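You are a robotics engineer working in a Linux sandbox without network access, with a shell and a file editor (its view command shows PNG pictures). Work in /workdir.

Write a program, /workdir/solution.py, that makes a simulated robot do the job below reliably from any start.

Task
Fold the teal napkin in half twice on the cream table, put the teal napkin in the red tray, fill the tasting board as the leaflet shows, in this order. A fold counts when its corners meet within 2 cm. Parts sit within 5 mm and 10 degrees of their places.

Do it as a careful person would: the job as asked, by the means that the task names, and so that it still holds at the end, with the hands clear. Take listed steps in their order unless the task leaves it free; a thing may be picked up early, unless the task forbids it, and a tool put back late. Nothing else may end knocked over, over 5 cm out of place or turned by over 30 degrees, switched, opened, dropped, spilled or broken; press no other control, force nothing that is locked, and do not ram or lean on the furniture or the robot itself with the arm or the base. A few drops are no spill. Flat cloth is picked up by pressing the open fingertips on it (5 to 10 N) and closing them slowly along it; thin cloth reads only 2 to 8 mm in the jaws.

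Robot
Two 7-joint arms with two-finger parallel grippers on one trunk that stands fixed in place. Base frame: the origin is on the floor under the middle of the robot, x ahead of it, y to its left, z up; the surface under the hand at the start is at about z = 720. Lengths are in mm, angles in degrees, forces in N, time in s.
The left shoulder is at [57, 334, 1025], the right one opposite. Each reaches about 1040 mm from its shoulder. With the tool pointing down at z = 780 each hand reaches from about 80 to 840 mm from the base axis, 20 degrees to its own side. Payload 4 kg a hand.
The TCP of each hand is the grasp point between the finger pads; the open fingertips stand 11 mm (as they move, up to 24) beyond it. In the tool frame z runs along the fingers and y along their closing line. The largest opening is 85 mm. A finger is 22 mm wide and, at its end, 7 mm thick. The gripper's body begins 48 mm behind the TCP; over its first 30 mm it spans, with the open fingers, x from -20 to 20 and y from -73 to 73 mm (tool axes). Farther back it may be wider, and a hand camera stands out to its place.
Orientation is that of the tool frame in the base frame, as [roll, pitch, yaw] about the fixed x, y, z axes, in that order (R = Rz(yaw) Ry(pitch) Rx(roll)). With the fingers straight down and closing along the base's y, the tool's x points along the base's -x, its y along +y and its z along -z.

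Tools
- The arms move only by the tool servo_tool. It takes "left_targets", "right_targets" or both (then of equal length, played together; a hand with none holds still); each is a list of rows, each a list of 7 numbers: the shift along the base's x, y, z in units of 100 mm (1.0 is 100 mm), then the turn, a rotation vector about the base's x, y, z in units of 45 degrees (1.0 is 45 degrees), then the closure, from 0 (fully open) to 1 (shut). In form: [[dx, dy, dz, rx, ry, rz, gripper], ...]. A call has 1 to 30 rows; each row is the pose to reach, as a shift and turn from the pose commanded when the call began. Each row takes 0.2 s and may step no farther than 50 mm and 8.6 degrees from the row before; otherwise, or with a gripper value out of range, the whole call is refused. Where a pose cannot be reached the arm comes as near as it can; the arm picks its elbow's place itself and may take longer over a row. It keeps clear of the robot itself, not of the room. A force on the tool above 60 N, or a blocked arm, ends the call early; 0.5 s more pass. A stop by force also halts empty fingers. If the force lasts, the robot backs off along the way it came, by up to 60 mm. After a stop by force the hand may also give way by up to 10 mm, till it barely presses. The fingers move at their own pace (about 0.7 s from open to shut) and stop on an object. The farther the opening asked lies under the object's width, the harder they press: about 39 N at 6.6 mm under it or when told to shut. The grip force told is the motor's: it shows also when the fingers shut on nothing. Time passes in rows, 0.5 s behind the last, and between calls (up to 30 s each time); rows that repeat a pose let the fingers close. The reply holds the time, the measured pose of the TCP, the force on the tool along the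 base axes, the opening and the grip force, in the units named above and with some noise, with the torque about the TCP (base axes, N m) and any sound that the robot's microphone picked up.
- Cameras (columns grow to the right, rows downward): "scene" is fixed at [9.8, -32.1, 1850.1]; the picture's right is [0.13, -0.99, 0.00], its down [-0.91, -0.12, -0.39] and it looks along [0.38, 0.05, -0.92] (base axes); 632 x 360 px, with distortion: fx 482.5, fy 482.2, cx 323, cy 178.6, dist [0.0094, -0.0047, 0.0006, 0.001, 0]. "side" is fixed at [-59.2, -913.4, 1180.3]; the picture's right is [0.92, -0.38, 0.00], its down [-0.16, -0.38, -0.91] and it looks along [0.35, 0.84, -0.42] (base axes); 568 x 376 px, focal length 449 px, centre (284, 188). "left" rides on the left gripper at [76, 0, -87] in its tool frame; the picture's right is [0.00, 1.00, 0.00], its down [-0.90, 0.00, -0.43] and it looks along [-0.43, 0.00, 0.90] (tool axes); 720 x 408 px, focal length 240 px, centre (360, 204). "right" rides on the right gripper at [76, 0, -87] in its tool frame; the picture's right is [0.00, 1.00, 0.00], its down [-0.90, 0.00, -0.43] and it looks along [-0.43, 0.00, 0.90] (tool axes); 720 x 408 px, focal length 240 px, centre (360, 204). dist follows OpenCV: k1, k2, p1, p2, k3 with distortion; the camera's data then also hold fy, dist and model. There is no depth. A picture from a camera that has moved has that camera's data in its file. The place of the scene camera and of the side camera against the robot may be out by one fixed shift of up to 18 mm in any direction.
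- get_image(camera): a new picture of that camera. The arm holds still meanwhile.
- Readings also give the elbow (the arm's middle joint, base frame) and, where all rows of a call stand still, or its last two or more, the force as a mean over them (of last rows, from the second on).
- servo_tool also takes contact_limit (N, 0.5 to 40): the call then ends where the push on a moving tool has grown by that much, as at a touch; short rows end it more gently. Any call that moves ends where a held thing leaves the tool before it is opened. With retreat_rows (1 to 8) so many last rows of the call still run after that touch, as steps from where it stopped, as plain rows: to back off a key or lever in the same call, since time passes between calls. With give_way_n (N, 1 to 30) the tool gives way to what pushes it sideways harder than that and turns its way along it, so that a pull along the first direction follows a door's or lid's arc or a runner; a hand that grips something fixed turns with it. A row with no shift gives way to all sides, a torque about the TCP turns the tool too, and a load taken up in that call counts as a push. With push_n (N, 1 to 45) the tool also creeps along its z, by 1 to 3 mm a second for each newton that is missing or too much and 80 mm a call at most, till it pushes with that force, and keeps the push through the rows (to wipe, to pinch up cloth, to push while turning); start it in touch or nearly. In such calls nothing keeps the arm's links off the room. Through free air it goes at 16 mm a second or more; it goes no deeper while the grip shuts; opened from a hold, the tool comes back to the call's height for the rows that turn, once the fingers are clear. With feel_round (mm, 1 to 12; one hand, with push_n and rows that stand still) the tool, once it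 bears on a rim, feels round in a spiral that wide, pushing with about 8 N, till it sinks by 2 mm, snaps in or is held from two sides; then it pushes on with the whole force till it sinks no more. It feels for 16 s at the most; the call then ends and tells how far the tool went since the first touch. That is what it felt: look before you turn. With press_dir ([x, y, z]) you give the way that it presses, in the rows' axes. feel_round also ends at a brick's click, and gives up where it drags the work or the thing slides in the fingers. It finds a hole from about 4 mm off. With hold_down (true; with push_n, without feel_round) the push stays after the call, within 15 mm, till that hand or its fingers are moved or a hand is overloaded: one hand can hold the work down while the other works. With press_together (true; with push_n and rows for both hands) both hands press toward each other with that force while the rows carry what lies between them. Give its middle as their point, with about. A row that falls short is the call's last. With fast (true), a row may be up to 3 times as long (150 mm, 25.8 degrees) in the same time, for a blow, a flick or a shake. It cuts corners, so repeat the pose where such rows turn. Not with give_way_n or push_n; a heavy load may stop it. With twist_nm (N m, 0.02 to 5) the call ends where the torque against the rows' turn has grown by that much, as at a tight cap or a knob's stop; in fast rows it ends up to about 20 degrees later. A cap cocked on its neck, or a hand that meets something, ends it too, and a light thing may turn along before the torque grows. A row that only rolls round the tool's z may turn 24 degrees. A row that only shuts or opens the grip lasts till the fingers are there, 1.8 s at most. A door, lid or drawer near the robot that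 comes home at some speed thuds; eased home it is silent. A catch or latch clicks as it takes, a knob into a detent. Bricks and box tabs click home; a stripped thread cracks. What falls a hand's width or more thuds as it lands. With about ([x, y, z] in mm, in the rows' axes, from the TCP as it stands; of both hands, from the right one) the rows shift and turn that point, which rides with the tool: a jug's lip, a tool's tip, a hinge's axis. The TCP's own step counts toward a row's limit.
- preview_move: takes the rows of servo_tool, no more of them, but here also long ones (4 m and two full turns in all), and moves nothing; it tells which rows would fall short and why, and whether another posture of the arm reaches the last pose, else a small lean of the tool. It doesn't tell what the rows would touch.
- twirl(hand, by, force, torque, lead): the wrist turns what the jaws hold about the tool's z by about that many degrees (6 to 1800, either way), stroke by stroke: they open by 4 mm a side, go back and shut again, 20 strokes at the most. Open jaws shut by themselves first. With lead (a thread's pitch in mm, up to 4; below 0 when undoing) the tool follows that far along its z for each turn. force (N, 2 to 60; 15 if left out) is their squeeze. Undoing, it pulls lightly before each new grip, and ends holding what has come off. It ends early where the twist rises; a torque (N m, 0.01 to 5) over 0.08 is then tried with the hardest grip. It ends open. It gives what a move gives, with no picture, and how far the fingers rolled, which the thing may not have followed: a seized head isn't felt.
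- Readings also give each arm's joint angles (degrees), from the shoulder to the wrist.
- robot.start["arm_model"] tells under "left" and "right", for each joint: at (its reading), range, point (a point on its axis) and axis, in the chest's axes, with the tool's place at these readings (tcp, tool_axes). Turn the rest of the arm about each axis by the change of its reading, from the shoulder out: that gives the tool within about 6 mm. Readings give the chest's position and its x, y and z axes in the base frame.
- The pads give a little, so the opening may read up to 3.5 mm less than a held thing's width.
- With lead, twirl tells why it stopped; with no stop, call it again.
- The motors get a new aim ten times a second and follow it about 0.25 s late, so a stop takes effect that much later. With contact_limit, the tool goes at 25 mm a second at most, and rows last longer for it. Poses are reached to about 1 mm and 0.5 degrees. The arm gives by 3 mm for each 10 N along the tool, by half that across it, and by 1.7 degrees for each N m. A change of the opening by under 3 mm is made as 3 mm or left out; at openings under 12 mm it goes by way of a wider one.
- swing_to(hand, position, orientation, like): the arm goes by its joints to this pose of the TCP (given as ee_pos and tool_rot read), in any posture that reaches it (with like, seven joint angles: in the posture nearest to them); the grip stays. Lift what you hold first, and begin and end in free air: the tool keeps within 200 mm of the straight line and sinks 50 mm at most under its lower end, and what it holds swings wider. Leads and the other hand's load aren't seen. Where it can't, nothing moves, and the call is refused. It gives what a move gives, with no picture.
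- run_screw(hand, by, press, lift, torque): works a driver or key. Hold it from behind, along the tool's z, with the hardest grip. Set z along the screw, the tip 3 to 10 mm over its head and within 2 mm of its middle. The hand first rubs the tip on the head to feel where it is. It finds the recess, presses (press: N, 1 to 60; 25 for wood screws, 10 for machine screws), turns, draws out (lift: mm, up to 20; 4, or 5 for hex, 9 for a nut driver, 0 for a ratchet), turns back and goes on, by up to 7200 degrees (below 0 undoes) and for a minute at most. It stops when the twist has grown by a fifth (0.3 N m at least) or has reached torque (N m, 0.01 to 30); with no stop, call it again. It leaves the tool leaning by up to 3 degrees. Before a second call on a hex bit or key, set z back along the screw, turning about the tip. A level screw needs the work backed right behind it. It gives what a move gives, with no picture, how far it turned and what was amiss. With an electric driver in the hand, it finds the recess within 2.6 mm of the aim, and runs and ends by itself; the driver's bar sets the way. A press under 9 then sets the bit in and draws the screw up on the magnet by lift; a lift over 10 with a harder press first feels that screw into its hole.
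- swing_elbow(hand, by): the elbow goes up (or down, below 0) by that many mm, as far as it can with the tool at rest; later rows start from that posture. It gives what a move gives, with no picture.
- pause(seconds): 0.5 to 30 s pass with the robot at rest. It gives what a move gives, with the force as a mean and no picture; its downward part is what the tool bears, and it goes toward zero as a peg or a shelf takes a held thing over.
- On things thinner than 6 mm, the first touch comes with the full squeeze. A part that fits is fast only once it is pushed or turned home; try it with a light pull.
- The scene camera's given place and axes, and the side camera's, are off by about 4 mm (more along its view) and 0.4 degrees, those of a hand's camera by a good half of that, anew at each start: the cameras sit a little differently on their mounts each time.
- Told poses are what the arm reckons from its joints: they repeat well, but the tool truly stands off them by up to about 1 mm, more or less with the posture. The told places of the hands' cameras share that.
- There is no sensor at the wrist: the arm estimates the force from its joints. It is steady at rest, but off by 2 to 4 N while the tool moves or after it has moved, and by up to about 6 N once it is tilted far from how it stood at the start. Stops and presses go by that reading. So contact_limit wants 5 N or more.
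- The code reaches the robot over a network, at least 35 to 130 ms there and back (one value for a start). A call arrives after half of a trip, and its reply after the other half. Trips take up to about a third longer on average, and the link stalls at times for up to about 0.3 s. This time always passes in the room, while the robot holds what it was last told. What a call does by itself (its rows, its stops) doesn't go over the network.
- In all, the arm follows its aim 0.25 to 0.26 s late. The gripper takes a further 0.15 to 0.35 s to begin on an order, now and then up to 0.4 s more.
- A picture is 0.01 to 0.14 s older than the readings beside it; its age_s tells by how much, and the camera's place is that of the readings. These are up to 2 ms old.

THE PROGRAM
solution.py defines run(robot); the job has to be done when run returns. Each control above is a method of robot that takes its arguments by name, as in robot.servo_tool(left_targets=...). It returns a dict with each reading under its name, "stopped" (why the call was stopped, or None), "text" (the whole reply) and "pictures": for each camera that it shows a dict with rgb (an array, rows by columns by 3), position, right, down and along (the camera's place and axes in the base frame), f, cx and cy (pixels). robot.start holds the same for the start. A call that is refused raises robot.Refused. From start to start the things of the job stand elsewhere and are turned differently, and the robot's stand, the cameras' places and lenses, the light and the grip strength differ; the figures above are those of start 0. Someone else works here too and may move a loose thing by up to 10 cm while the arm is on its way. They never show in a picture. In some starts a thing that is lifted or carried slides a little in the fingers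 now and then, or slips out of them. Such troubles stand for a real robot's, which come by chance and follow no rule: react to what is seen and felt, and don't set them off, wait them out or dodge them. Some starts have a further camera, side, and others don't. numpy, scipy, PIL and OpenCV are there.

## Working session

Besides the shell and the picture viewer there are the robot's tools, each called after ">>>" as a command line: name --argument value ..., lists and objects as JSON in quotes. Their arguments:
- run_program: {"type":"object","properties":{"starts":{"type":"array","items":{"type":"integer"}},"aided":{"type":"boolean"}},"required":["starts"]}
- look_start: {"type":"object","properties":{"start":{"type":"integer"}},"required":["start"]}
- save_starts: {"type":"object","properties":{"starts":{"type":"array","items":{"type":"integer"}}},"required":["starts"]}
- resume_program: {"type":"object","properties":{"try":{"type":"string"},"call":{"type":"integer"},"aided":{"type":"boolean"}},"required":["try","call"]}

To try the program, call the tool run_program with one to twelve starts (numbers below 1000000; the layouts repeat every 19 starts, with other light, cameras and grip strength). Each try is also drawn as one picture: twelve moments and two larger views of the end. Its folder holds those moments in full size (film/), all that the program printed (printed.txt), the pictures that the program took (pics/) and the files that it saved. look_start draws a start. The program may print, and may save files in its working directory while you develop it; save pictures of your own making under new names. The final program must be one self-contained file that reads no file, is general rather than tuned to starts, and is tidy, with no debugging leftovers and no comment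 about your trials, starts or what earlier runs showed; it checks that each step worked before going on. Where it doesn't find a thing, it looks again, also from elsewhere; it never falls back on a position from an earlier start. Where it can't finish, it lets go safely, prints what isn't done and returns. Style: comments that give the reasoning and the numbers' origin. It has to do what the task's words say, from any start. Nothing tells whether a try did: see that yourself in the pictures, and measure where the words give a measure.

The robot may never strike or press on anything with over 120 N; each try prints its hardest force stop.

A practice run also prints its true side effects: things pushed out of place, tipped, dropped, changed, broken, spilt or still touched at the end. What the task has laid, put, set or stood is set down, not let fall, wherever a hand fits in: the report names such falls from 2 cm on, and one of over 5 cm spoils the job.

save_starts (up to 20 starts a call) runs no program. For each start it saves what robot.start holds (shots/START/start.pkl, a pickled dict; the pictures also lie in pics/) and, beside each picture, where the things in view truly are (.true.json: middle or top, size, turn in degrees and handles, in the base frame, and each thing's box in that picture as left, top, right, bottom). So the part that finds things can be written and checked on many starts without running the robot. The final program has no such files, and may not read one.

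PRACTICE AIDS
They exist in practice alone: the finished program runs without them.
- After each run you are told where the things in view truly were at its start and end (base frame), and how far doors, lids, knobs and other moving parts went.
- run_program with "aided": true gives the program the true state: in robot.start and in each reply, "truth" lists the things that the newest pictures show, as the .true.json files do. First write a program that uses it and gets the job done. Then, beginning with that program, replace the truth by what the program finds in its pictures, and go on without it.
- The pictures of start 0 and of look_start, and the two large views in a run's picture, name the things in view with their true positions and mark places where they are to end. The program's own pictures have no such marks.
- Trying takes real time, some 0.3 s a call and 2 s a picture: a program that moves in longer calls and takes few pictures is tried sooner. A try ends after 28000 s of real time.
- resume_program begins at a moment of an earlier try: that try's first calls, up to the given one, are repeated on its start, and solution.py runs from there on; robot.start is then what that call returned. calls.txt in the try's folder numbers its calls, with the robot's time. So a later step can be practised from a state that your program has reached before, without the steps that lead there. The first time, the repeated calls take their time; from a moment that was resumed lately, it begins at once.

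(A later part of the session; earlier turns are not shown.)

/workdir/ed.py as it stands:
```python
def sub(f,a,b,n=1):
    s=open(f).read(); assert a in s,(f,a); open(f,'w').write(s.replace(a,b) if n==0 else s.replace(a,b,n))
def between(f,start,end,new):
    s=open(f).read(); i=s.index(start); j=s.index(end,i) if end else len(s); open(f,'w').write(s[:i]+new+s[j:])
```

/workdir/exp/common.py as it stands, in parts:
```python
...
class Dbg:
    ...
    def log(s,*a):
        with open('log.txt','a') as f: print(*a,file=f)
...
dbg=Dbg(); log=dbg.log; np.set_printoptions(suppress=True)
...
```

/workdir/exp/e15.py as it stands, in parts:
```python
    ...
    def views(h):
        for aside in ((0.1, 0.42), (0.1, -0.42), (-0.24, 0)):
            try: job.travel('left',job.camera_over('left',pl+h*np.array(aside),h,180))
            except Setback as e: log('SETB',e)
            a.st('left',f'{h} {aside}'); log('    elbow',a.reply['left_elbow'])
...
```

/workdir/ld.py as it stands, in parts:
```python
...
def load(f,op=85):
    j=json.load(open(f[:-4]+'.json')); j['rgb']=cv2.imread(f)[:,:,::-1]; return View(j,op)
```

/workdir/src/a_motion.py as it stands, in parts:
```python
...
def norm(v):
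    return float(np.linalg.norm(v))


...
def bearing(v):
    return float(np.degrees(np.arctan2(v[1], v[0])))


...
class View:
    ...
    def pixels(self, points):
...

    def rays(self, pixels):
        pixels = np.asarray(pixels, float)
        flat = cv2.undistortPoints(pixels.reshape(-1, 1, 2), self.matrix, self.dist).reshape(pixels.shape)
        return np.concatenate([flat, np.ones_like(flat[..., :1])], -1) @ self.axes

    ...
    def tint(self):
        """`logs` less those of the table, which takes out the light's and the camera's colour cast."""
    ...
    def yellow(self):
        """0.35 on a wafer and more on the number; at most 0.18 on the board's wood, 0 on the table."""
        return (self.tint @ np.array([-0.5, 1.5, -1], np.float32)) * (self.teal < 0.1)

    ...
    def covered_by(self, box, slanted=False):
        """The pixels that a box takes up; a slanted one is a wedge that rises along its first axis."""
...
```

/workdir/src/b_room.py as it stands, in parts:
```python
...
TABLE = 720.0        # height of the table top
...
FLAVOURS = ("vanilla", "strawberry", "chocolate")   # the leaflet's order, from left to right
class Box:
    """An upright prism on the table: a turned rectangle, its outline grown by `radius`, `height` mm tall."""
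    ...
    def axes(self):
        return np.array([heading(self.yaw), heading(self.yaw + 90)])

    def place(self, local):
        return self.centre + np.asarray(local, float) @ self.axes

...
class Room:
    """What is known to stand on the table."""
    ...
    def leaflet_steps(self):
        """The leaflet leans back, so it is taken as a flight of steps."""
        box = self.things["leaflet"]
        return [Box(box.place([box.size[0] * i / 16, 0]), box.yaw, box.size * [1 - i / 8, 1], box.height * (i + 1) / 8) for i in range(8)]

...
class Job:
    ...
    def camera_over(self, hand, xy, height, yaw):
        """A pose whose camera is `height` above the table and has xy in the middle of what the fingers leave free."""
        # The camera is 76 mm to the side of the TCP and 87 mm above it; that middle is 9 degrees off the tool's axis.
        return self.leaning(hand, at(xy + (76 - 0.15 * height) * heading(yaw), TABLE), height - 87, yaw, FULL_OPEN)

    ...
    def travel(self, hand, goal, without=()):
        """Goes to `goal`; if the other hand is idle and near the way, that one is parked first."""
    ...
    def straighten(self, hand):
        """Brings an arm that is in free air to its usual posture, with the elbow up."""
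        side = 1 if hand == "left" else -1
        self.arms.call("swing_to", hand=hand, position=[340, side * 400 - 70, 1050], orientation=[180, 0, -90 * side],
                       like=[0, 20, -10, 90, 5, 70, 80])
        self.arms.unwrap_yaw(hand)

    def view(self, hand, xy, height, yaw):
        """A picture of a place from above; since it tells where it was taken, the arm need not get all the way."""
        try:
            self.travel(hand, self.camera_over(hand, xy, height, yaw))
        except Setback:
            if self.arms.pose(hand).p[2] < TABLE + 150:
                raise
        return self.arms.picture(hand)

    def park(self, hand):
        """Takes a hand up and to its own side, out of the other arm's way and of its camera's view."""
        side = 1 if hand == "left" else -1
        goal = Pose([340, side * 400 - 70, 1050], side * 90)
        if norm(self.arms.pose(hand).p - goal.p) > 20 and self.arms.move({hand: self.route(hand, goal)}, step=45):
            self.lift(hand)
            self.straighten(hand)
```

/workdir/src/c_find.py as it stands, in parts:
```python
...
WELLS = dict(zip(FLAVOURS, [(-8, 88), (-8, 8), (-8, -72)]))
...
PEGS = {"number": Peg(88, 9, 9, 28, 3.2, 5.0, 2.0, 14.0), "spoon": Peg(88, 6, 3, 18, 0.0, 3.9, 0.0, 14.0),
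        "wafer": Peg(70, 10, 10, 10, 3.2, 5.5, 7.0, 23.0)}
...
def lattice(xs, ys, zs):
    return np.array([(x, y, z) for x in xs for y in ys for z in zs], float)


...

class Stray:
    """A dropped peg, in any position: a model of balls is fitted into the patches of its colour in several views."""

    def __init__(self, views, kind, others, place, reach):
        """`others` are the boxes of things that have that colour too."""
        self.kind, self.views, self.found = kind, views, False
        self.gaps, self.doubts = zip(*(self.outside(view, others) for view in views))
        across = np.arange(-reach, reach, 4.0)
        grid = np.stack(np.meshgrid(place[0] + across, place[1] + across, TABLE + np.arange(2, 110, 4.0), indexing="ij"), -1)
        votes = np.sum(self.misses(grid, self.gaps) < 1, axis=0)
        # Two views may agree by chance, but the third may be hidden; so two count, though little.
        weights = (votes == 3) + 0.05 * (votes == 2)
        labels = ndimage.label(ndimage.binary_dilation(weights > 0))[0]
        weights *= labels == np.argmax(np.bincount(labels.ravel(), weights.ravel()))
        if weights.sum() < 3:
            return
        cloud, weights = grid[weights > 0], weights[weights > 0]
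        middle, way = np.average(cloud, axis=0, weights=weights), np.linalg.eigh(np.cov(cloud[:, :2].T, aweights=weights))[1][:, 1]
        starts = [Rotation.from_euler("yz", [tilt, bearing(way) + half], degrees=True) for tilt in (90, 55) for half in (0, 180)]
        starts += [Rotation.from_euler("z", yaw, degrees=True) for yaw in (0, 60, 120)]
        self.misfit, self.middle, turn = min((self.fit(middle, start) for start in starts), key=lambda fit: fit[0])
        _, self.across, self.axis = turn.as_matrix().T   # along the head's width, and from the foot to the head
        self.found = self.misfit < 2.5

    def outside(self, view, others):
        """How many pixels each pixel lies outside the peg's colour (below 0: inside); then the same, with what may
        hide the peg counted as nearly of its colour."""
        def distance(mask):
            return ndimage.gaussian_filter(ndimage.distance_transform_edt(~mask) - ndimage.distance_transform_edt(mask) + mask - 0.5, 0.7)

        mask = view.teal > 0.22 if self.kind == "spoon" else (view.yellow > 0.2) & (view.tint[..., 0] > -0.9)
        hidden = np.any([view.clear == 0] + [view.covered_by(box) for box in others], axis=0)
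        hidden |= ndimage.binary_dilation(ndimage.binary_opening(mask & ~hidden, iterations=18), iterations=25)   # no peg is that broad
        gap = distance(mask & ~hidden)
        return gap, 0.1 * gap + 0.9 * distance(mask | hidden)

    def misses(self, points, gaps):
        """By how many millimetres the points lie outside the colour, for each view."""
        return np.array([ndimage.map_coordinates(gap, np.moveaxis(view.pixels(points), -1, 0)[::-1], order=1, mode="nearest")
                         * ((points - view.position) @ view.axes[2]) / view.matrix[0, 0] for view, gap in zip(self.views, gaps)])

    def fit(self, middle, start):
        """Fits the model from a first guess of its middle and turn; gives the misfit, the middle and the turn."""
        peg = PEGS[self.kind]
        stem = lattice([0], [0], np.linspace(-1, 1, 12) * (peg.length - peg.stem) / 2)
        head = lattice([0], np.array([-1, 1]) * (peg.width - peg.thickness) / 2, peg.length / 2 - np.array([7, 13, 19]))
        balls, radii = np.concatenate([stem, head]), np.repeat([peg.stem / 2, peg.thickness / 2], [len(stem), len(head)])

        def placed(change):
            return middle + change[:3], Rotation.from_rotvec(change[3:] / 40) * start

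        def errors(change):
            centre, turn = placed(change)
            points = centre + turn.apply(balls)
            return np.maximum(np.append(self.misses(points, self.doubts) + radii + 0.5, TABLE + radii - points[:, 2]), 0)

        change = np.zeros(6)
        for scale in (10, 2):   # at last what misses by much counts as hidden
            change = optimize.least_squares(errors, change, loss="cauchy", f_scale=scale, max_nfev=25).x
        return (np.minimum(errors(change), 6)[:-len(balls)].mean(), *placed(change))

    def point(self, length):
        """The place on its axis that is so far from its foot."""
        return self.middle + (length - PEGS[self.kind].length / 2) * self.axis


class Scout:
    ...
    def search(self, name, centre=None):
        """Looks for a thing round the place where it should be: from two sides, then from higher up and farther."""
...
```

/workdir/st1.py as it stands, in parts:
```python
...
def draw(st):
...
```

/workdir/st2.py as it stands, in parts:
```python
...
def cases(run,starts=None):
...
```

```bash
cd /workdir; cat > /tmp/e.py <<'EOF'
from ed import *
sub('src/b_room.py','''        try:
            self.travel(hand, self.camera_over(hand, xy, height, yaw))
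''','''        # The first and third joints creep round against each other as the hand goes to and fro.
        if hand not in self.loads and abs(self.arms.reply[hand + "_joint angles"][0]) > 85:
            dbg.log('UNWIND', hand, self.arms.reply[hand + "_joint angles"])  #D
            self.park(hand)
            self.straighten(hand)
        try:
            self.travel(hand, self.camera_over(hand, xy, height, yaw))
''')
between('src/c_find.py','class Stray:','    def point(self','''class Stray:
    """A dropped peg, in any position: a model of balls is fitted into the patches of its colour in several views."""

    def __init__(self, views, kind, others, place, reach):
        """`others` are the boxes of things that have that colour too."""
        self.kind, self.views, self.found = kind, views, False
        self.gaps, self.doubts = zip(*(self.outside(view, others) for view in views))
        across = np.arange(-reach, reach, 4.0)
        grid = np.stack(np.meshgrid(place[0] + across, place[1] + across, TABLE + np.arange(2, 110, 4.0), indexing="ij"), -1)
        # A place may be part of the peg if two views show its colour there, and at most one shows something else.
        shown, denied = np.sum(self.misses(grid, self.gaps) < 1, axis=0), np.sum(self.misses(grid, self.doubts) > 4, axis=0)
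        weights = (shown >= 2) * (denied <= 1) * 0.15 ** denied * shown ** 2
        labels = ndimage.label(ndimage.binary_dilation(weights > 0))[0]
        sizes, fits = np.bincount(labels.ravel(), weights.ravel()), []
        for label in np.argsort(-sizes)[:min(3, np.sum(sizes > 40))]:
            cloud, weight = grid[labels == label], weights[labels == label]
            middle, way = np.average(cloud, axis=0, weights=weight), np.linalg.eigh(np.cov(cloud[:, :2].T, aweights=weight))[1][:, 1]
            starts = [Rotation.from_euler("yz", [tilt, bearing(way) + half], degrees=True) for tilt in (90, 60) for half in (0, 180)]
            starts += [Rotation.from_euler("z", yaw, degrees=True) for yaw in (0, 60, 120)]
            fits += [self.fit(middle, start) for start in starts]
        if fits:
            self.misfit, self.middle, turn = min(fits, key=lambda fit: fit[0])
            _, self.across, self.axis = turn.as_matrix().T   # along the head's width, and from the foot to the head
            self.found = self.misfit < 2.4

    def outside(self, view, others):
        """How many pixels each pixel lies outside the peg's colour (below 0: inside); then the same, with what may
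        hide the peg counted as nearly of its colour."""
        def distance(mask):
            return ndimage.gaussian_filter(ndimage.distance_transform_edt(~mask) - ndimage.distance_transform_edt(mask) + mask - 0.5, 0.7)

        def disc(width):
            return cv2.getStructuringElement(cv2.MORPH_ELLIPSE, (width, width))

        mask = view.teal > 0.22
        if self.kind != "spoon":
            # Speckles of the board's grain go; the wafer's stripes, the numeral and the blurred edges are filled in.
            mask = cv2.morphologyEx(np.uint8((view.yellow > 0.2) & (view.tint[..., 0] > -0.9)), cv2.MORPH_OPEN, disc(3))
            mask = cv2.dilate(cv2.morphologyEx(mask, cv2.MORPH_CLOSE, disc(11)), disc(3)) > 0
        hidden = np.any([view.clear == 0] + [view.covered_by(box) for box in others], axis=0)
        hidden |= cv2.dilate(cv2.erode(np.uint8(mask & ~hidden), disc(37)), disc(75)) > 0   # no peg is that broad
        hidden[[0, -1]] = hidden[:, [0, -1]] = True
        gap = distance(mask & ~hidden)
        return gap, 0.85 * distance(mask | hidden) + 0.15 * np.minimum(gap, 10)

    def misses(self, points, gaps):
        """By how many millimetres the points lie outside the colour, for each view."""
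        return np.array([ndimage.map_coordinates(gap, np.moveaxis(view.pixels(points), -1, 0)[::-1], order=1, mode="nearest")
                         * ((points - view.position) @ view.axes[2]) / view.matrix[0, 0] for view, gap in zip(self.views, gaps)])

    def fit(self, middle, start):
        """Fits the model from a first guess of its middle and turn; gives the misfit, the middle and the turn."""
        peg = PEGS[self.kind]
        stem = lattice([0], [0], np.linspace(-1, 1, 12) * (peg.length - peg.stem) / 2)
        head = lattice([0], np.array([-1, 1]) * (peg.width - peg.thickness) / 2, peg.length / 2 - np.array([7, 13, 19]))
        balls, radii = np.concatenate([stem, head]), np.repeat([peg.stem / 2, peg.thickness / 2], [len(stem), len(head)])

        def placed(change):
            return middle + change[:3], Rotation.from_rotvec(change[3:] / 40) * start

        def errors(change):
            centre, turn = placed(change)
            points = centre + turn.apply(balls)
            return np.maximum(np.append(self.misses(points, self.doubts) + radii + 0.5, TABLE + radii - points[:, 2]), 0)

        change = np.zeros(6)
        for scale in (10, 2):   # at last what misses by much counts as hidden
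            change = optimize.least_squares(errors, change, loss="cauchy", f_scale=scale, max_nfev=25).x
        # It must not hide where nothing is known, so the two views that show it best are judged by its colour alone.
        centre, turn = placed(change)
        shown = np.sort(np.clip(self.misses(centre + turn.apply(balls), self.gaps) + radii, 0, 6).mean(1))[:2].mean()
        return (np.minimum(errors(change), 6)[:-len(balls)].mean() + shown) / 2, centre, turn

''')
EOF
PYTHONPATH=. python3 /tmp/e.py; ./build.sh common e14; cat > st3.py <<'EOF'
from st2 import *
import time,multiprocessing as mp
def others(c):
    L=open(f"runs/071_start{c['s']}/log.txt").read(); L=L[:re.search(r'\n%.1f #\d+ STRAY'%c['t'],L).start()]
    room=Room(); f=lambda n:[float(x) for x in re.findall(r'found %s \S+ \[ *(-?\d+)\. +(-?\d+)'%n,L)[-1]]
    rk=f('rack'); out=[Box(rk,0,(50,290),100)]; room.things['leaflet']=Box(f('leaflet'),0,(193,420),265); out+=room.leaflet_steps()
    for step in L.split('STEP ')[1:-1]:
        m=re.findall(r'released true \[ *(\d+) +(\d+) +(\d+)\] tilt (\d+)',step)
        if not m or 'GIVEUP' in step: continue
        p=np.array(m[-1][:2],float); k=step.split()[0]
        if k in PEGS and (k=='spoon')==(c['kind']=='spoon'): out.append(Box(p,0,(22,34),100+15*(k=='wafer')))
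        if k=='vanilla' and c['kind']!='spoon': out.append(Box(p,0,(46,46),50))
    if c['kind']=='number': out.append(Box(f('vanilla'),0,(46,46),45))
    if c['kind']=='wafer':
        m=re.findall(r'STRAY number .*? \[(.*?)\].*err \[(.*?)\]',L)
        v=lambda t:np.array(t.split(),float); out.append(Box(v(m[-1][0])-v(m[-1][1]),0,(100,100),25))
    return out
def one(c):
    vs=[load(f,85) for f in c['files']]; t0=time.time()
    st=Stray(vs,c['kind'],others(c),c['true'][:2]+20,0.55*c['h'])
    s=f"{c['s']} {c['t']} {c['kind']} {c['h']} true tilt {c['tilt']} yaw {c['yaw']} z {c['true'][2]:.0f}: "
    if hasattr(st,'middle'): s+=f"fit {st.misfit:.2f} err {(st.middle-c['true']).round(1)} tilt {np.degrees(np.arccos(st.axis[2])):.0f} head {bearing(st.axis):.0f} across {bearing(st.across):.0f} {time.time()-t0:.1f}s"
    return s,draw(st)
if __name__=='__main__':
    np.set_printoptions(suppress=True); seen=set(); cs=[]
    for c in cases('071'):
        k=(c['s'],c['kind'],c['h'])
        if k in seen or c['h']>440 or c['true'][2]>790 or (c['kind']=='spoon' and c['s']%3): continue
        seen.add(k); cs.append(c)
    with mp.Pool(2) as p: R=p.map(one,cs)
    for i,(s,im) in enumerate(R): print(i,s); cv2.imwrite(f'view/s{i}.png',im)
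EOF
time python3 st3.py
```

```text
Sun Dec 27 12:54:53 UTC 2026
0 1950 96.0 number 290 true tilt 100 yaw -76.0 z 745: fit 0.86 err [-5.5 -1.2 -4.9] tilt 105 head -158 across -80 0.7s
1 1950 104.6 number 440 true tilt 100 yaw -76.0 z 745: fit 0.07 err [-1.8 -1.3 -1.1] tilt 108 head -157 across -89 0.8s
2 1950 375.6 spoon 290 true tilt 90 yaw 91.0 z 743: fit 0.77 err [2.4 0.9 2.7] tilt 86 head -176 across 79 0.7s
3 1951 90.4 number 290 true tilt 90 yaw 129.0 z 725: fit 2.29 err [ 3.3 -1.2 -0.2] tilt 90 head -141 across 129 0.7s
4 1951 99.1 number 440 true tilt 90 yaw 129.0 z 725: fit 3.10 err [ 4.3  0.2 -0.1] tilt 89 head -139 across -49 0.8s
5 1951 240.8 wafer 290 true tilt 90 yaw -74.0 z 725: fit 1.24 err [-1.9 -3.  -0. ] tilt 90 head -165 across -75 0.7s
6 1952 90.0 number 290 true tilt 90 yaw -177.0 z 725: fit 3.01 err [13.7 16.7 39.5] tilt 25 head 14 across 84 0.8s
7 1952 259.8 wafer 290 true tilt 90 yaw 79.0 z 725: fit 2.16 err [ 1.1  3.  -0.4] tilt 90 head -11 across 79 0.7s
8 1952 271.6 wafer 440 true tilt 90 yaw 79.0 z 725: fit 2.51 err [-0.3  4.2 -0.5] tilt 90 head -11 across 79 0.8s
9 1953 93.7 number 290 true tilt 90 yaw -133.0 z 745: fit 1.92 err [-1.8 -4.2 -2.5] tilt 75 head -41 across 102 0.7s
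10 1953 102.3 number 440 true tilt 90 yaw -133.0 z 745: fit 1.58 err [-0.1 -0.8 -3.6] tilt 66 head -45 across 119 0.8s
11 1953 278.7 wafer 290 true tilt 0 yaw -76.0 z 775: fit 3.00 err [-148.5  450.5  246.2] tilt 66 head 136 across 55 0.6s
12 1953 287.2 wafer 440 true tilt 0 yaw -76.0 z 775: 
13 1953 374.4 spoon 290 true tilt 90 yaw 102.0 z 743: fit 0.43 err [-3.2 -2.8  1.8] tilt 91 head -168 across -78 0.7s
14 1954 93.5 number 290 true tilt 100 yaw 2.0 z 745: fit 0.36 err [  2.1 -27.  -11.3] tilt 25 head 7 across 115 0.7s
15 1954 102.5 number 440 true tilt 100 yaw 2.0 z 745: fit 0.41 err [  3.2 -26.7 -12.2] tilt 24 head 14 across 112 0.8s
16 1954 409.6 wafer 290 true tilt 0 yaw -81.0 z 755: fit 0.78 err [ 1.6 -1.   3.5] tilt 2 head -169 across 176 1.1s
17 1954 422.2 wafer 440 true tilt 0 yaw -81.0 z 755: fit 0.94 err [ 1.9 -1.1  5.2] tilt 2 head -142 across 173 1.5s
18 1955 93.9 number 290 true tilt 76 yaw -103.0 z 734: fit 0.63 err [-1.5 -0.5 -3. ] tilt 81 head 167 across -104 0.7s
19 1955 102.6 number 440 true tilt 76 yaw -103.0 z 734: fit 0.33 err [-29.1   5.1   0.4] tilt 19 head -9 across 165 0.8s
20 1956 95.1 number 290 true tilt 90 yaw -163.0 z 725: fit 2.16 err [-0.8 -4.4  2.9] tilt 85 head 106 across -164 0.7s
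21 1956 104.2 number 440 true tilt 90 yaw -163.0 z 725: fit 1.35 err [ -8.7  20.3 -11.2] tilt 20 head -39 across -102 0.8s
22 1956 238.9 wafer 290 true tilt 90 yaw 118.0 z 725: fit 2.30 err [-8.7 -5.2  2. ] tilt 88 head 32 across 122 0.6s
23 1956 248.8 wafer 440 true tilt 90 yaw 118.0 z 725: fit 2.22 err [-1.7 -1.9  2.1] tilt 87 head 32 across 123 0.8s
24 1956 418.4 spoon 290 true tilt 90 yaw -100.0 z 743: fit 0.55 err [-3.4 -0.4  4.8] tilt 89 head 170 across -100 0.6s
25 1957 91.1 number 290 true tilt 90 yaw 46.0 z 725: fit 1.26 err [ 7.9 -2.8  0.2] tilt 91 head 135 across -135 0.7s
26 1957 99.9 number 440 true tilt 90 yaw 46.0 z 725: fit 1.85 err [ 7.1 -0.6  2.7] tilt 82 head -48 across -1 0.8s
27 1958 94.1 number 290 true tilt 0 yaw -86.0 z 764: fit 2.40 err [ 7.2 -9.  62.9] tilt 150 head 127 across -94 0.7s
28 1958 102.9 number 440 true tilt 0 yaw -86.0 z 764: fit 2.41 err [  5.3 -13.6  58.7] tilt 144 head 116 across -92 0.8s
29 1958 267.8 wafer 290 true tilt 90 yaw 18.0 z 725: fit 3.00 err [-7.4 11.4 17.2] tilt 54 head 115 across 35 0.7s
30 1958 275.9 wafer 440 true tilt 90 yaw 18.0 z 724: fit 1.50 err [-1.   3.   2.7] tilt 91 head -72 across 18 0.8s
31 1959 99.8 number 290 true tilt 90 yaw 81.0 z 725: fit 1.76 err [-2.2  0.2 -0.8] tilt 89 head 170 across -100 0.7s
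32 1959 108.6 number 440 true tilt 90 yaw 81.0 z 725: fit 2.18 err [ 0.6  0.1 -0.8] tilt 90 head 170 across -100 0.8s
33 1959 266.8 wafer 290 true tilt 90 yaw -102.0 z 745: fit 1.02 err [-4.8  0.5 -1.4] tilt 88 head -12 across -103 0.7s
34 1959 275.4 wafer 440 true tilt 90 yaw -102.0 z 745: fit 0.95 err [-15.6   4.5   0.4] tilt 93 head -15 across -103 0.8s
35 1959 419.2 spoon 290 true tilt 0 yaw -91.0 z 771: fit 1.43 err [-65.5  -8.  -48.4] tilt 90 head -142 across -52 0.7s
36 1960 90.1 number 290 true tilt 110 yaw -94.0 z 745: fit 0.95 err [-1.5  2.9 -1.2] tilt 107 head 175 across -95 0.7s
37 1960 98.9 number 440 true tilt 110 yaw -94.0 z 745: fit 1.39 err [0.2 5.3 0.3] tilt 102 head 172 across -100 0.8s
38 1960 343.5 wafer 290 true tilt 0 yaw -97.0 z 755: fit 0.83 err [-1.3  2.   6. ] tilt 2 head 154 across 150 1.0s
39 1961 101.0 number 290 true tilt 90 yaw 107.0 z 745: fit 0.80 err [ 1.2  1.5 -1.6] tilt 94 head -163 across -72 0.7s
40 1961 109.8 number 440 true tilt 90 yaw 107.0 z 745: fit 0.12 err [-2.1  1.7 -3.9] tilt 97 head -164 across -72 0.8s
41 1961 323.7 wafer 290 true tilt 90 yaw -59.0 z 725: fit 1.16 err [ 0.3  2.8 -0.1] tilt 90 head 31 across 121 0.7s
real	0m19.744s
user	0m33.091s
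sys	0m1.112s
```

```bash
cd /workdir; python3 - <<'EOF'
import cv2,numpy as np
I=[cv2.resize(cv2.imread(f'view/s{i}.png'),(900,300),interpolation=cv2.INTER_AREA) for i in (3,6,7,9,14,19,20,22,27,29)]
cv2.imwrite('view/a.png',np.hstack([np.vstack(I[:5]),np.vstack(I[5:])]))
EOF
```

```text
(no output)
```

View /workdir/view/a.png

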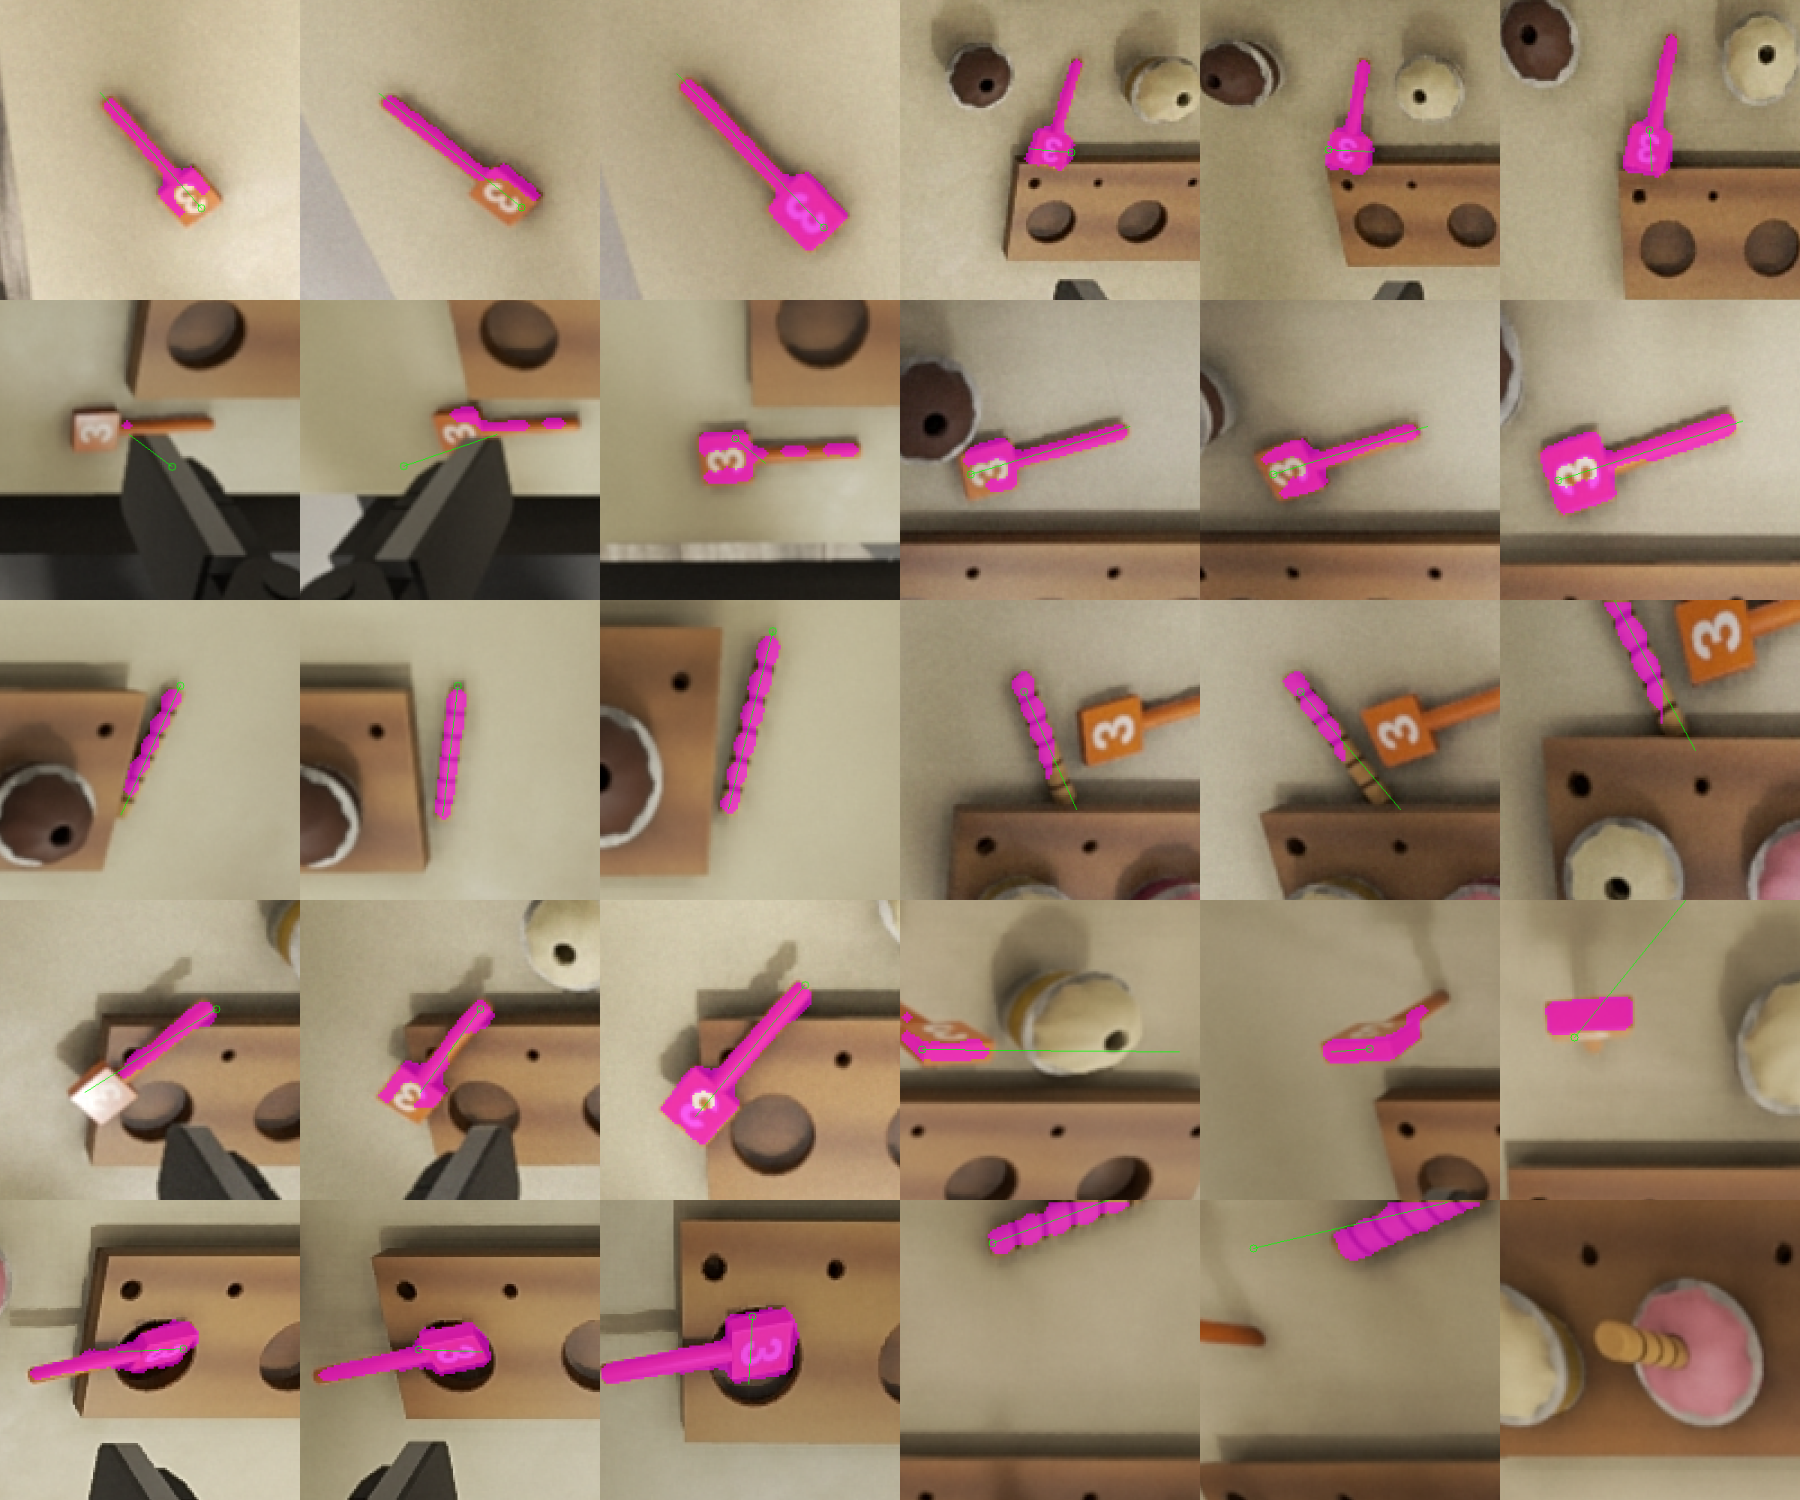

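```bash
cd /workdir; cat > /tmp/e.py <<'EOF'
from ed import *
between('src/c_find.py','class Stray:','    def point(self','''class Stray:
    """A dropped peg, in any position: a model of balls is fitted to the patches of its colour in several views."""

    def __init__(self, views, kind, alike, warm, place, reach):
        """`alike` are the boxes of things that have its colour too, `warm` those that come near to yellow."""
        self.kind, self.views, self.found = kind, views, False
        self.gaps, self.doubts = zip(*(self.outside(view, alike, warm) for view in views))
        across = np.arange(-reach, reach, 4.0)
        grid = np.stack(np.meshgrid(place[0] + across, place[1] + across, TABLE + np.arange(2, 110, 4.0), indexing="ij"), -1)
        # A place may be part of the peg if two views show its colour there, and at most one shows something else.
        shown, denied = np.sum(self.misses(grid, self.gaps) < 1, axis=0), np.sum(self.misses(grid, self.doubts) > 4, axis=0)
        weights = (shown >= 2) * (denied <= 1) * 0.15 ** denied * shown ** 2
        labels = ndimage.label(ndimage.binary_dilation(weights > 0))[0]
        sizes, fits = np.bincount(labels.ravel(), weights.ravel()), []
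        for label in np.argsort(-sizes)[:min(3, np.sum(sizes > 40))]:
            cloud, weight = grid[labels == label], weights[labels == label]
            middle, way = np.average(cloud, axis=0, weights=weight), np.linalg.eigh(np.cov(cloud[:, :2].T, aweights=weight))[1][:, 1]
            patches = [self.patch(view, gap, cloud[weight > 0.3 * weight.max()]) for view, gap in zip(views, self.gaps)]
            starts = [Rotation.from_euler("yz", [tilt, bearing(way) + half], degrees=True) for tilt in (90, 60) for half in (0, 180)]
            starts += [Rotation.from_euler("z", yaw, degrees=True) for yaw in (0, 60, 120)]
            fits += [self.fit(middle, start, patches) for start in starts]
        if fits:
            self.misfit, self.middle, turn = min(fits, key=lambda fit: fit[0])
            _, self.across, self.axis = turn.as_matrix().T   # along the head's width, and from the foot to the head
            self.found = self.misfit < 2.4

    def outside(self, view, alike, warm):
        """How many pixels each pixel lies outside the peg's colour (below 0: inside); then the same, with what may
        hide the peg counted as nearly of its colour."""
        def distance(mask):
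            return ndimage.gaussian_filter(ndimage.distance_transform_edt(~mask) - ndimage.distance_transform_edt(mask) + mask - 0.5, 0.7)

        def disc(width):
            return cv2.getStructuringElement(cv2.MORPH_ELLIPSE, (width, width))

        mask = view.teal > 0.22
        if self.kind != "spoon":
            red, green, blue = np.moveaxis(view.tint, -1, 0)
            plain = ~np.any([view.covered_by(box) for box in warm], axis=0)   # before the table, a faint warmth will do
            mask = ((view.yellow > 0.18) | (red - green > 0.6) | plain & (red - blue > 0.33)) & (red > -1)
            # Speckles of the board's grain go; the wafer's stripes and the numeral are filled in.
            mask = cv2.morphologyEx(cv2.morphologyEx(np.uint8(mask), cv2.MORPH_OPEN, disc(3)), cv2.MORPH_CLOSE, disc(13)) > 0
        hidden = np.any([view.clear == 0] + [view.covered_by(box) for box in alike], axis=0)
        hidden |= cv2.dilate(cv2.erode(np.uint8(mask & ~hidden), disc(45)), disc(85)) > 0   # no peg is that broad
        hidden[[0, -1]] = hidden[:, [0, -1]] = True
        gap = distance(mask & ~hidden)
        return gap, 0.85 * distance(mask | hidden) + 0.15 * np.minimum(gap, 10)

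    def misses(self, points, gaps):
        """By how many millimetres the points lie outside the colour, for each view."""
        return np.array([ndimage.map_coordinates(gap, np.moveaxis(view.pixels(points), -1, 0)[::-1], order=1, mode="nearest")
                         * view.pixel_size(points) for view, gap in zip(self.views, gaps)])

    @staticmethod
    def patch(view, gap, cloud):
        """Some 40 pixels of the coloured patches that a cloud of points falls on."""
        labels = ndimage.label(gap < 0)[0]
        hit = ndimage.map_coordinates(labels, view.pixels(cloud).T[::-1], order=0)
        pixels = np.argwhere(np.isin(labels, hit[hit > 0]))[:, ::-1]
        return np.random.default_rng(0).permutation(pixels)[:40]

    def fit(self, middle, start, patches):
        """Fits the model from a first guess of its middle and turn; gives the misfit, the middle and the turn."""
        peg = PEGS[self.kind]
        stem = lattice([0], [0], np.linspace(-1, 1, 18) * (peg.length - peg.stem) / 2)
        head = lattice([0], np.array([-1, 1]) * (peg.width - peg.thickness) / 2, peg.length / 2 - np.array([5, 12, 19]))
        balls, radii = np.concatenate([stem, head]), np.repeat([peg.stem / 2, peg.thickness / 2], [len(stem), len(head)])

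        def placed(change):
            return middle + change[:3], Rotation.from_rotvec(change[3:] / 40) * start

        def errors(change):
            """How far the balls stick out of the colour or into the table, and how far the patches lie off the balls."""
            centre, turn = placed(change)
            points = centre + turn.apply(balls)
            uncovered = [np.min(np.linalg.norm(pixels[:, None] - view.pixels(points), axis=-1) * view.pixel_size(points) - radii, axis=1)
                         for view, pixels in zip(self.views, patches)]
            return np.maximum(np.concatenate([*(self.misses(points, self.doubts) + radii), TABLE + radii - points[:, 2], *uncovered]), 0)

        change = np.zeros(6)
        for scale in (10, 2):   # at last what misses by much counts as something else
            change = optimize.least_squares(errors, change, loss="cauchy", f_scale=scale, max_nfev=25).x
        # It must not hide where nothing is known, so the two views that show it best are also judged by its colour alone.
        centre, turn = placed(change)
        shown = np.sort(np.clip(self.misses(centre + turn.apply(balls), self.gaps) + radii, 0, 6).mean(1))[:2].mean()
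        return np.minimum(errors(change), 8).mean() + 0.3 * shown, centre, turn

''')
sub('src/a_motion.py','''    def rays(self''','''    def pixel_size(self, points):
        """The millimetres that a pixel spans at each of the points."""
        return (points - self.position) @ self.axes[2] / self.matrix[0, 0]

    def rays(self''')
sub('st3.py',"    return out\n","""    warm=[Box(f('board'),0,(108,255),22)]+[Box(f(n),0,(0,0),60,30) for n in FLAVOURS]+[Box(np.array(f('board'))+w,0,(56,56),66) for w in WELLS.values() if c['kind']=='wafer']
    for b in warm: b.size=np.maximum(b.size,56)
    return out,warm
""")
sub('st3.py',"others(c),","*others(c),")
sub('st3.py',"Box(v(m[-1][0])-v(m[-1][1]),0,(100,100),25)","Box(v(m[-1][0])-v(m[-1][1]),0,(90,90),12)")
EOF
PYTHONPATH=. python3 /tmp/e.py; ./build.sh common e14; time python3 st3.py
```

```text
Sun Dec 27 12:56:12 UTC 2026
0 1950 96.0 number 290 true tilt 100 yaw -76.0 z 745: fit 0.50 err [ 0.3  0.4 -0.4] tilt 99 head -158 across 106 1.1s
1 1950 104.6 number 440 true tilt 100 yaw -76.0 z 745: fit 0.59 err [-0.8 -0.7 -1.2] tilt 101 head -158 across 105 1.9s
2 1950 375.6 spoon 290 true tilt 90 yaw 91.0 z 743: fit 0.71 err [3.9 1.5 3.4] tilt 83 head -177 across 80 1.0s
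3 1951 90.4 number 290 true tilt 90 yaw 129.0 z 725: fit 0.26 err [ 0.7 -3.9  0.6] tilt 89 head -140 across -51 0.9s
4 1951 99.1 number 440 true tilt 90 yaw 129.0 z 725: fit 0.42 err [ 0.  -2.4 -0.5] tilt 90 head -141 across -51 1.2s
5 1951 240.8 wafer 290 true tilt 90 yaw -74.0 z 725: fit 0.95 err [-1.  -2.7 -0.1] tilt 90 head -165 across -75 1.0s
6 1952 90.0 number 290 true tilt 90 yaw -177.0 z 725: fit 1.06 err [1.2 3.5 0. ] tilt 89 head 93 across -177 1.2s
7 1952 259.8 wafer 290 true tilt 90 yaw 79.0 z 725: fit 1.31 err [ 0.5  3.3 -0.3] tilt 90 head -11 across 79 1.1s
8 1952 271.6 wafer 440 true tilt 90 yaw 79.0 z 725: fit 1.81 err [-0.8  4.4 -0.4] tilt 90 head -11 across 79 1.2s
9 1953 93.7 number 290 true tilt 90 yaw -133.0 z 745: fit 0.98 err [-1.9 -2.5  1.5] tilt 91 head 137 across -133 1.1s
10 1953 102.3 number 440 true tilt 90 yaw -133.0 z 745: fit 1.22 err [ 2.6 -4.   4.8] tilt 89 head 135 across -135 1.2s
11 1953 278.7 wafer 290 true tilt 0 yaw -76.0 z 775: fit 1.26 err [-0.7 -1.5  6.3] tilt 2 head -149 across 86 1.0s
12 1953 287.2 wafer 440 true tilt 0 yaw -76.0 z 775: fit 1.56 err [-1.  -1.3  2.4] tilt 5 head -141 across 166 1.2s
13 1953 374.4 spoon 290 true tilt 90 yaw 102.0 z 743: fit 0.43 err [-4.7 -3.1  1.1] tilt 92 head -168 across -78 1.0s
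14 1954 93.5 number 290 true tilt 100 yaw 2.0 z 745: fit 0.54 err [ 2.7 -1.3  1.3] tilt 98 head -80 across 6 1.1s
15 1954 102.5 number 440 true tilt 100 yaw 2.0 z 745: fit 0.75 err [2.5 0.3 2.8] tilt 98 head -80 across -172 1.2s
16 1954 409.6 wafer 290 true tilt 0 yaw -81.0 z 755: fit 0.41 err [ 1.3 -1.   4.5] tilt 1 head -23 across 137 1.9s
17 1954 422.2 wafer 440 true tilt 0 yaw -81.0 z 755: fit 0.65 err [ 1.2 -1.5  5.3] tilt 1 head -22 across 5 1.9s
18 1955 93.9 number 290 true tilt 76 yaw -103.0 z 734: fit 0.38 err [ 0.8 -1.4 -1.5] tilt 77 head 167 across 78 1.1s
19 1955 102.6 number 440 true tilt 76 yaw -103.0 z 734: fit 0.57 err [ 3.  -1.7  0.4] tilt 73 head 166 across -102 1.2s
20 1956 95.1 number 290 true tilt 90 yaw -163.0 z 725: fit 0.26 err [-1.6 -1.4  4.7] tilt 85 head 106 across -164 1.1s
21 1956 104.2 number 440 true tilt 90 yaw -163.0 z 725: fit 0.44 err [-2.  -2.   3.2] tilt 87 head 107 across -163 1.2s
22 1956 238.9 wafer 290 true tilt 90 yaw 118.0 z 725: fit 1.18 err [-3.3 -1.5  1.3] tilt 87 head 31 across 120 1.1s
23 1956 248.8 wafer 440 true tilt 90 yaw 118.0 z 725: fit 1.51 err [-2.3 -2.   3.6] tilt 88 head -150 across -60 1.2s
24 1956 418.4 spoon 290 true tilt 90 yaw -100.0 z 743: fit 0.44 err [-3.  -0.8  4.4] tilt 91 head 170 across -100 1.0s
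25 1957 91.1 number 290 true tilt 90 yaw 46.0 z 725: fit 0.22 err [ 5.1 -0.5  0.3] tilt 89 head 136 across -134 1.1s
26 1957 99.9 number 440 true tilt 90 yaw 46.0 z 725: fit 0.29 err [ 7.2 -0.9  0.3] tilt 88 head 135 across -135 1.2s
27 1958 94.1 number 290 true tilt 0 yaw -86.0 z 764: fit 0.42 err [-1.3  2.5  2.4] tilt 1 head 143 across 96 1.1s
28 1958 102.9 number 440 true tilt 0 yaw -86.0 z 764: fit 0.88 err [-1.6  2.7  5.1] tilt 0 head -149 across -86 1.2s
29 1958 267.8 wafer 290 true tilt 90 yaw 18.0 z 725: fit 1.60 err [-1.3  2.5  0. ] tilt 90 head 107 across -163 1.0s
30 1958 275.9 wafer 440 true tilt 90 yaw 18.0 z 724: fit 1.27 err [0.1 0.6 0.8] tilt 89 head 107 across -163 1.0s
31 1959 99.8 number 290 true tilt 90 yaw 81.0 z 725: fit 0.30 err [-4.2  0.4 -0.6] tilt 89 head 171 across 81 1.0s
32 1959 108.6 number 440 true tilt 90 yaw 81.0 z 725: fit 0.34 err [-4.4  1.3 -0.8] tilt 90 head 170 across -100 1.1s
33 1959 266.8 wafer 290 true tilt 90 yaw -102.0 z 745: fit 0.80 err [-4.3  0.4 -0.6] tilt 91 head -12 across 78 1.6s
34 1959 275.4 wafer 440 true tilt 90 yaw -102.0 z 745: fit 0.81 err [-6.3  1.9  0.5] tilt 90 head -12 across 78 1.8s
35 1959 419.2 spoon 290 true tilt 0 yaw -91.0 z 771: fit 1.01 err [-67.3  -9.6 -48. ] tilt 88 head 38 across -53 1.1s
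36 1960 90.1 number 290 true tilt 110 yaw -94.0 z 745: fit 1.06 err [1.9 2.9 1.6] tilt 105 head 176 across -92 1.1s
37 1960 98.9 number 440 true tilt 110 yaw -94.0 z 745: fit 1.37 err [-0.4  4.1 -0.7] tilt 103 head 175 across 84 1.3s
38 1960 343.5 wafer 290 true tilt 0 yaw -97.0 z 755: fit 0.61 err [-1.4  2.5  4. ] tilt 1 head -172 across -41 2.4s
39 1961 101.0 number 290 true tilt 90 yaw 107.0 z 745: fit 0.60 err [ 1.5  1.7 -0.8] tilt 89 head -163 across -73 1.1s
40 1961 109.8 number 440 true tilt 90 yaw 107.0 z 745: fit 0.40 err [-0.   1.7 -1.3] tilt 92 head -163 across -73 1.2s
41 1961 323.7 wafer 290 true tilt 90 yaw -59.0 z 725: fit 0.78 err [-0.1  2.7  0.3] tilt 89 head 31 across 121 1.1s
real	0m30.762s
user	0m52.901s
sys	0m1.262s
```

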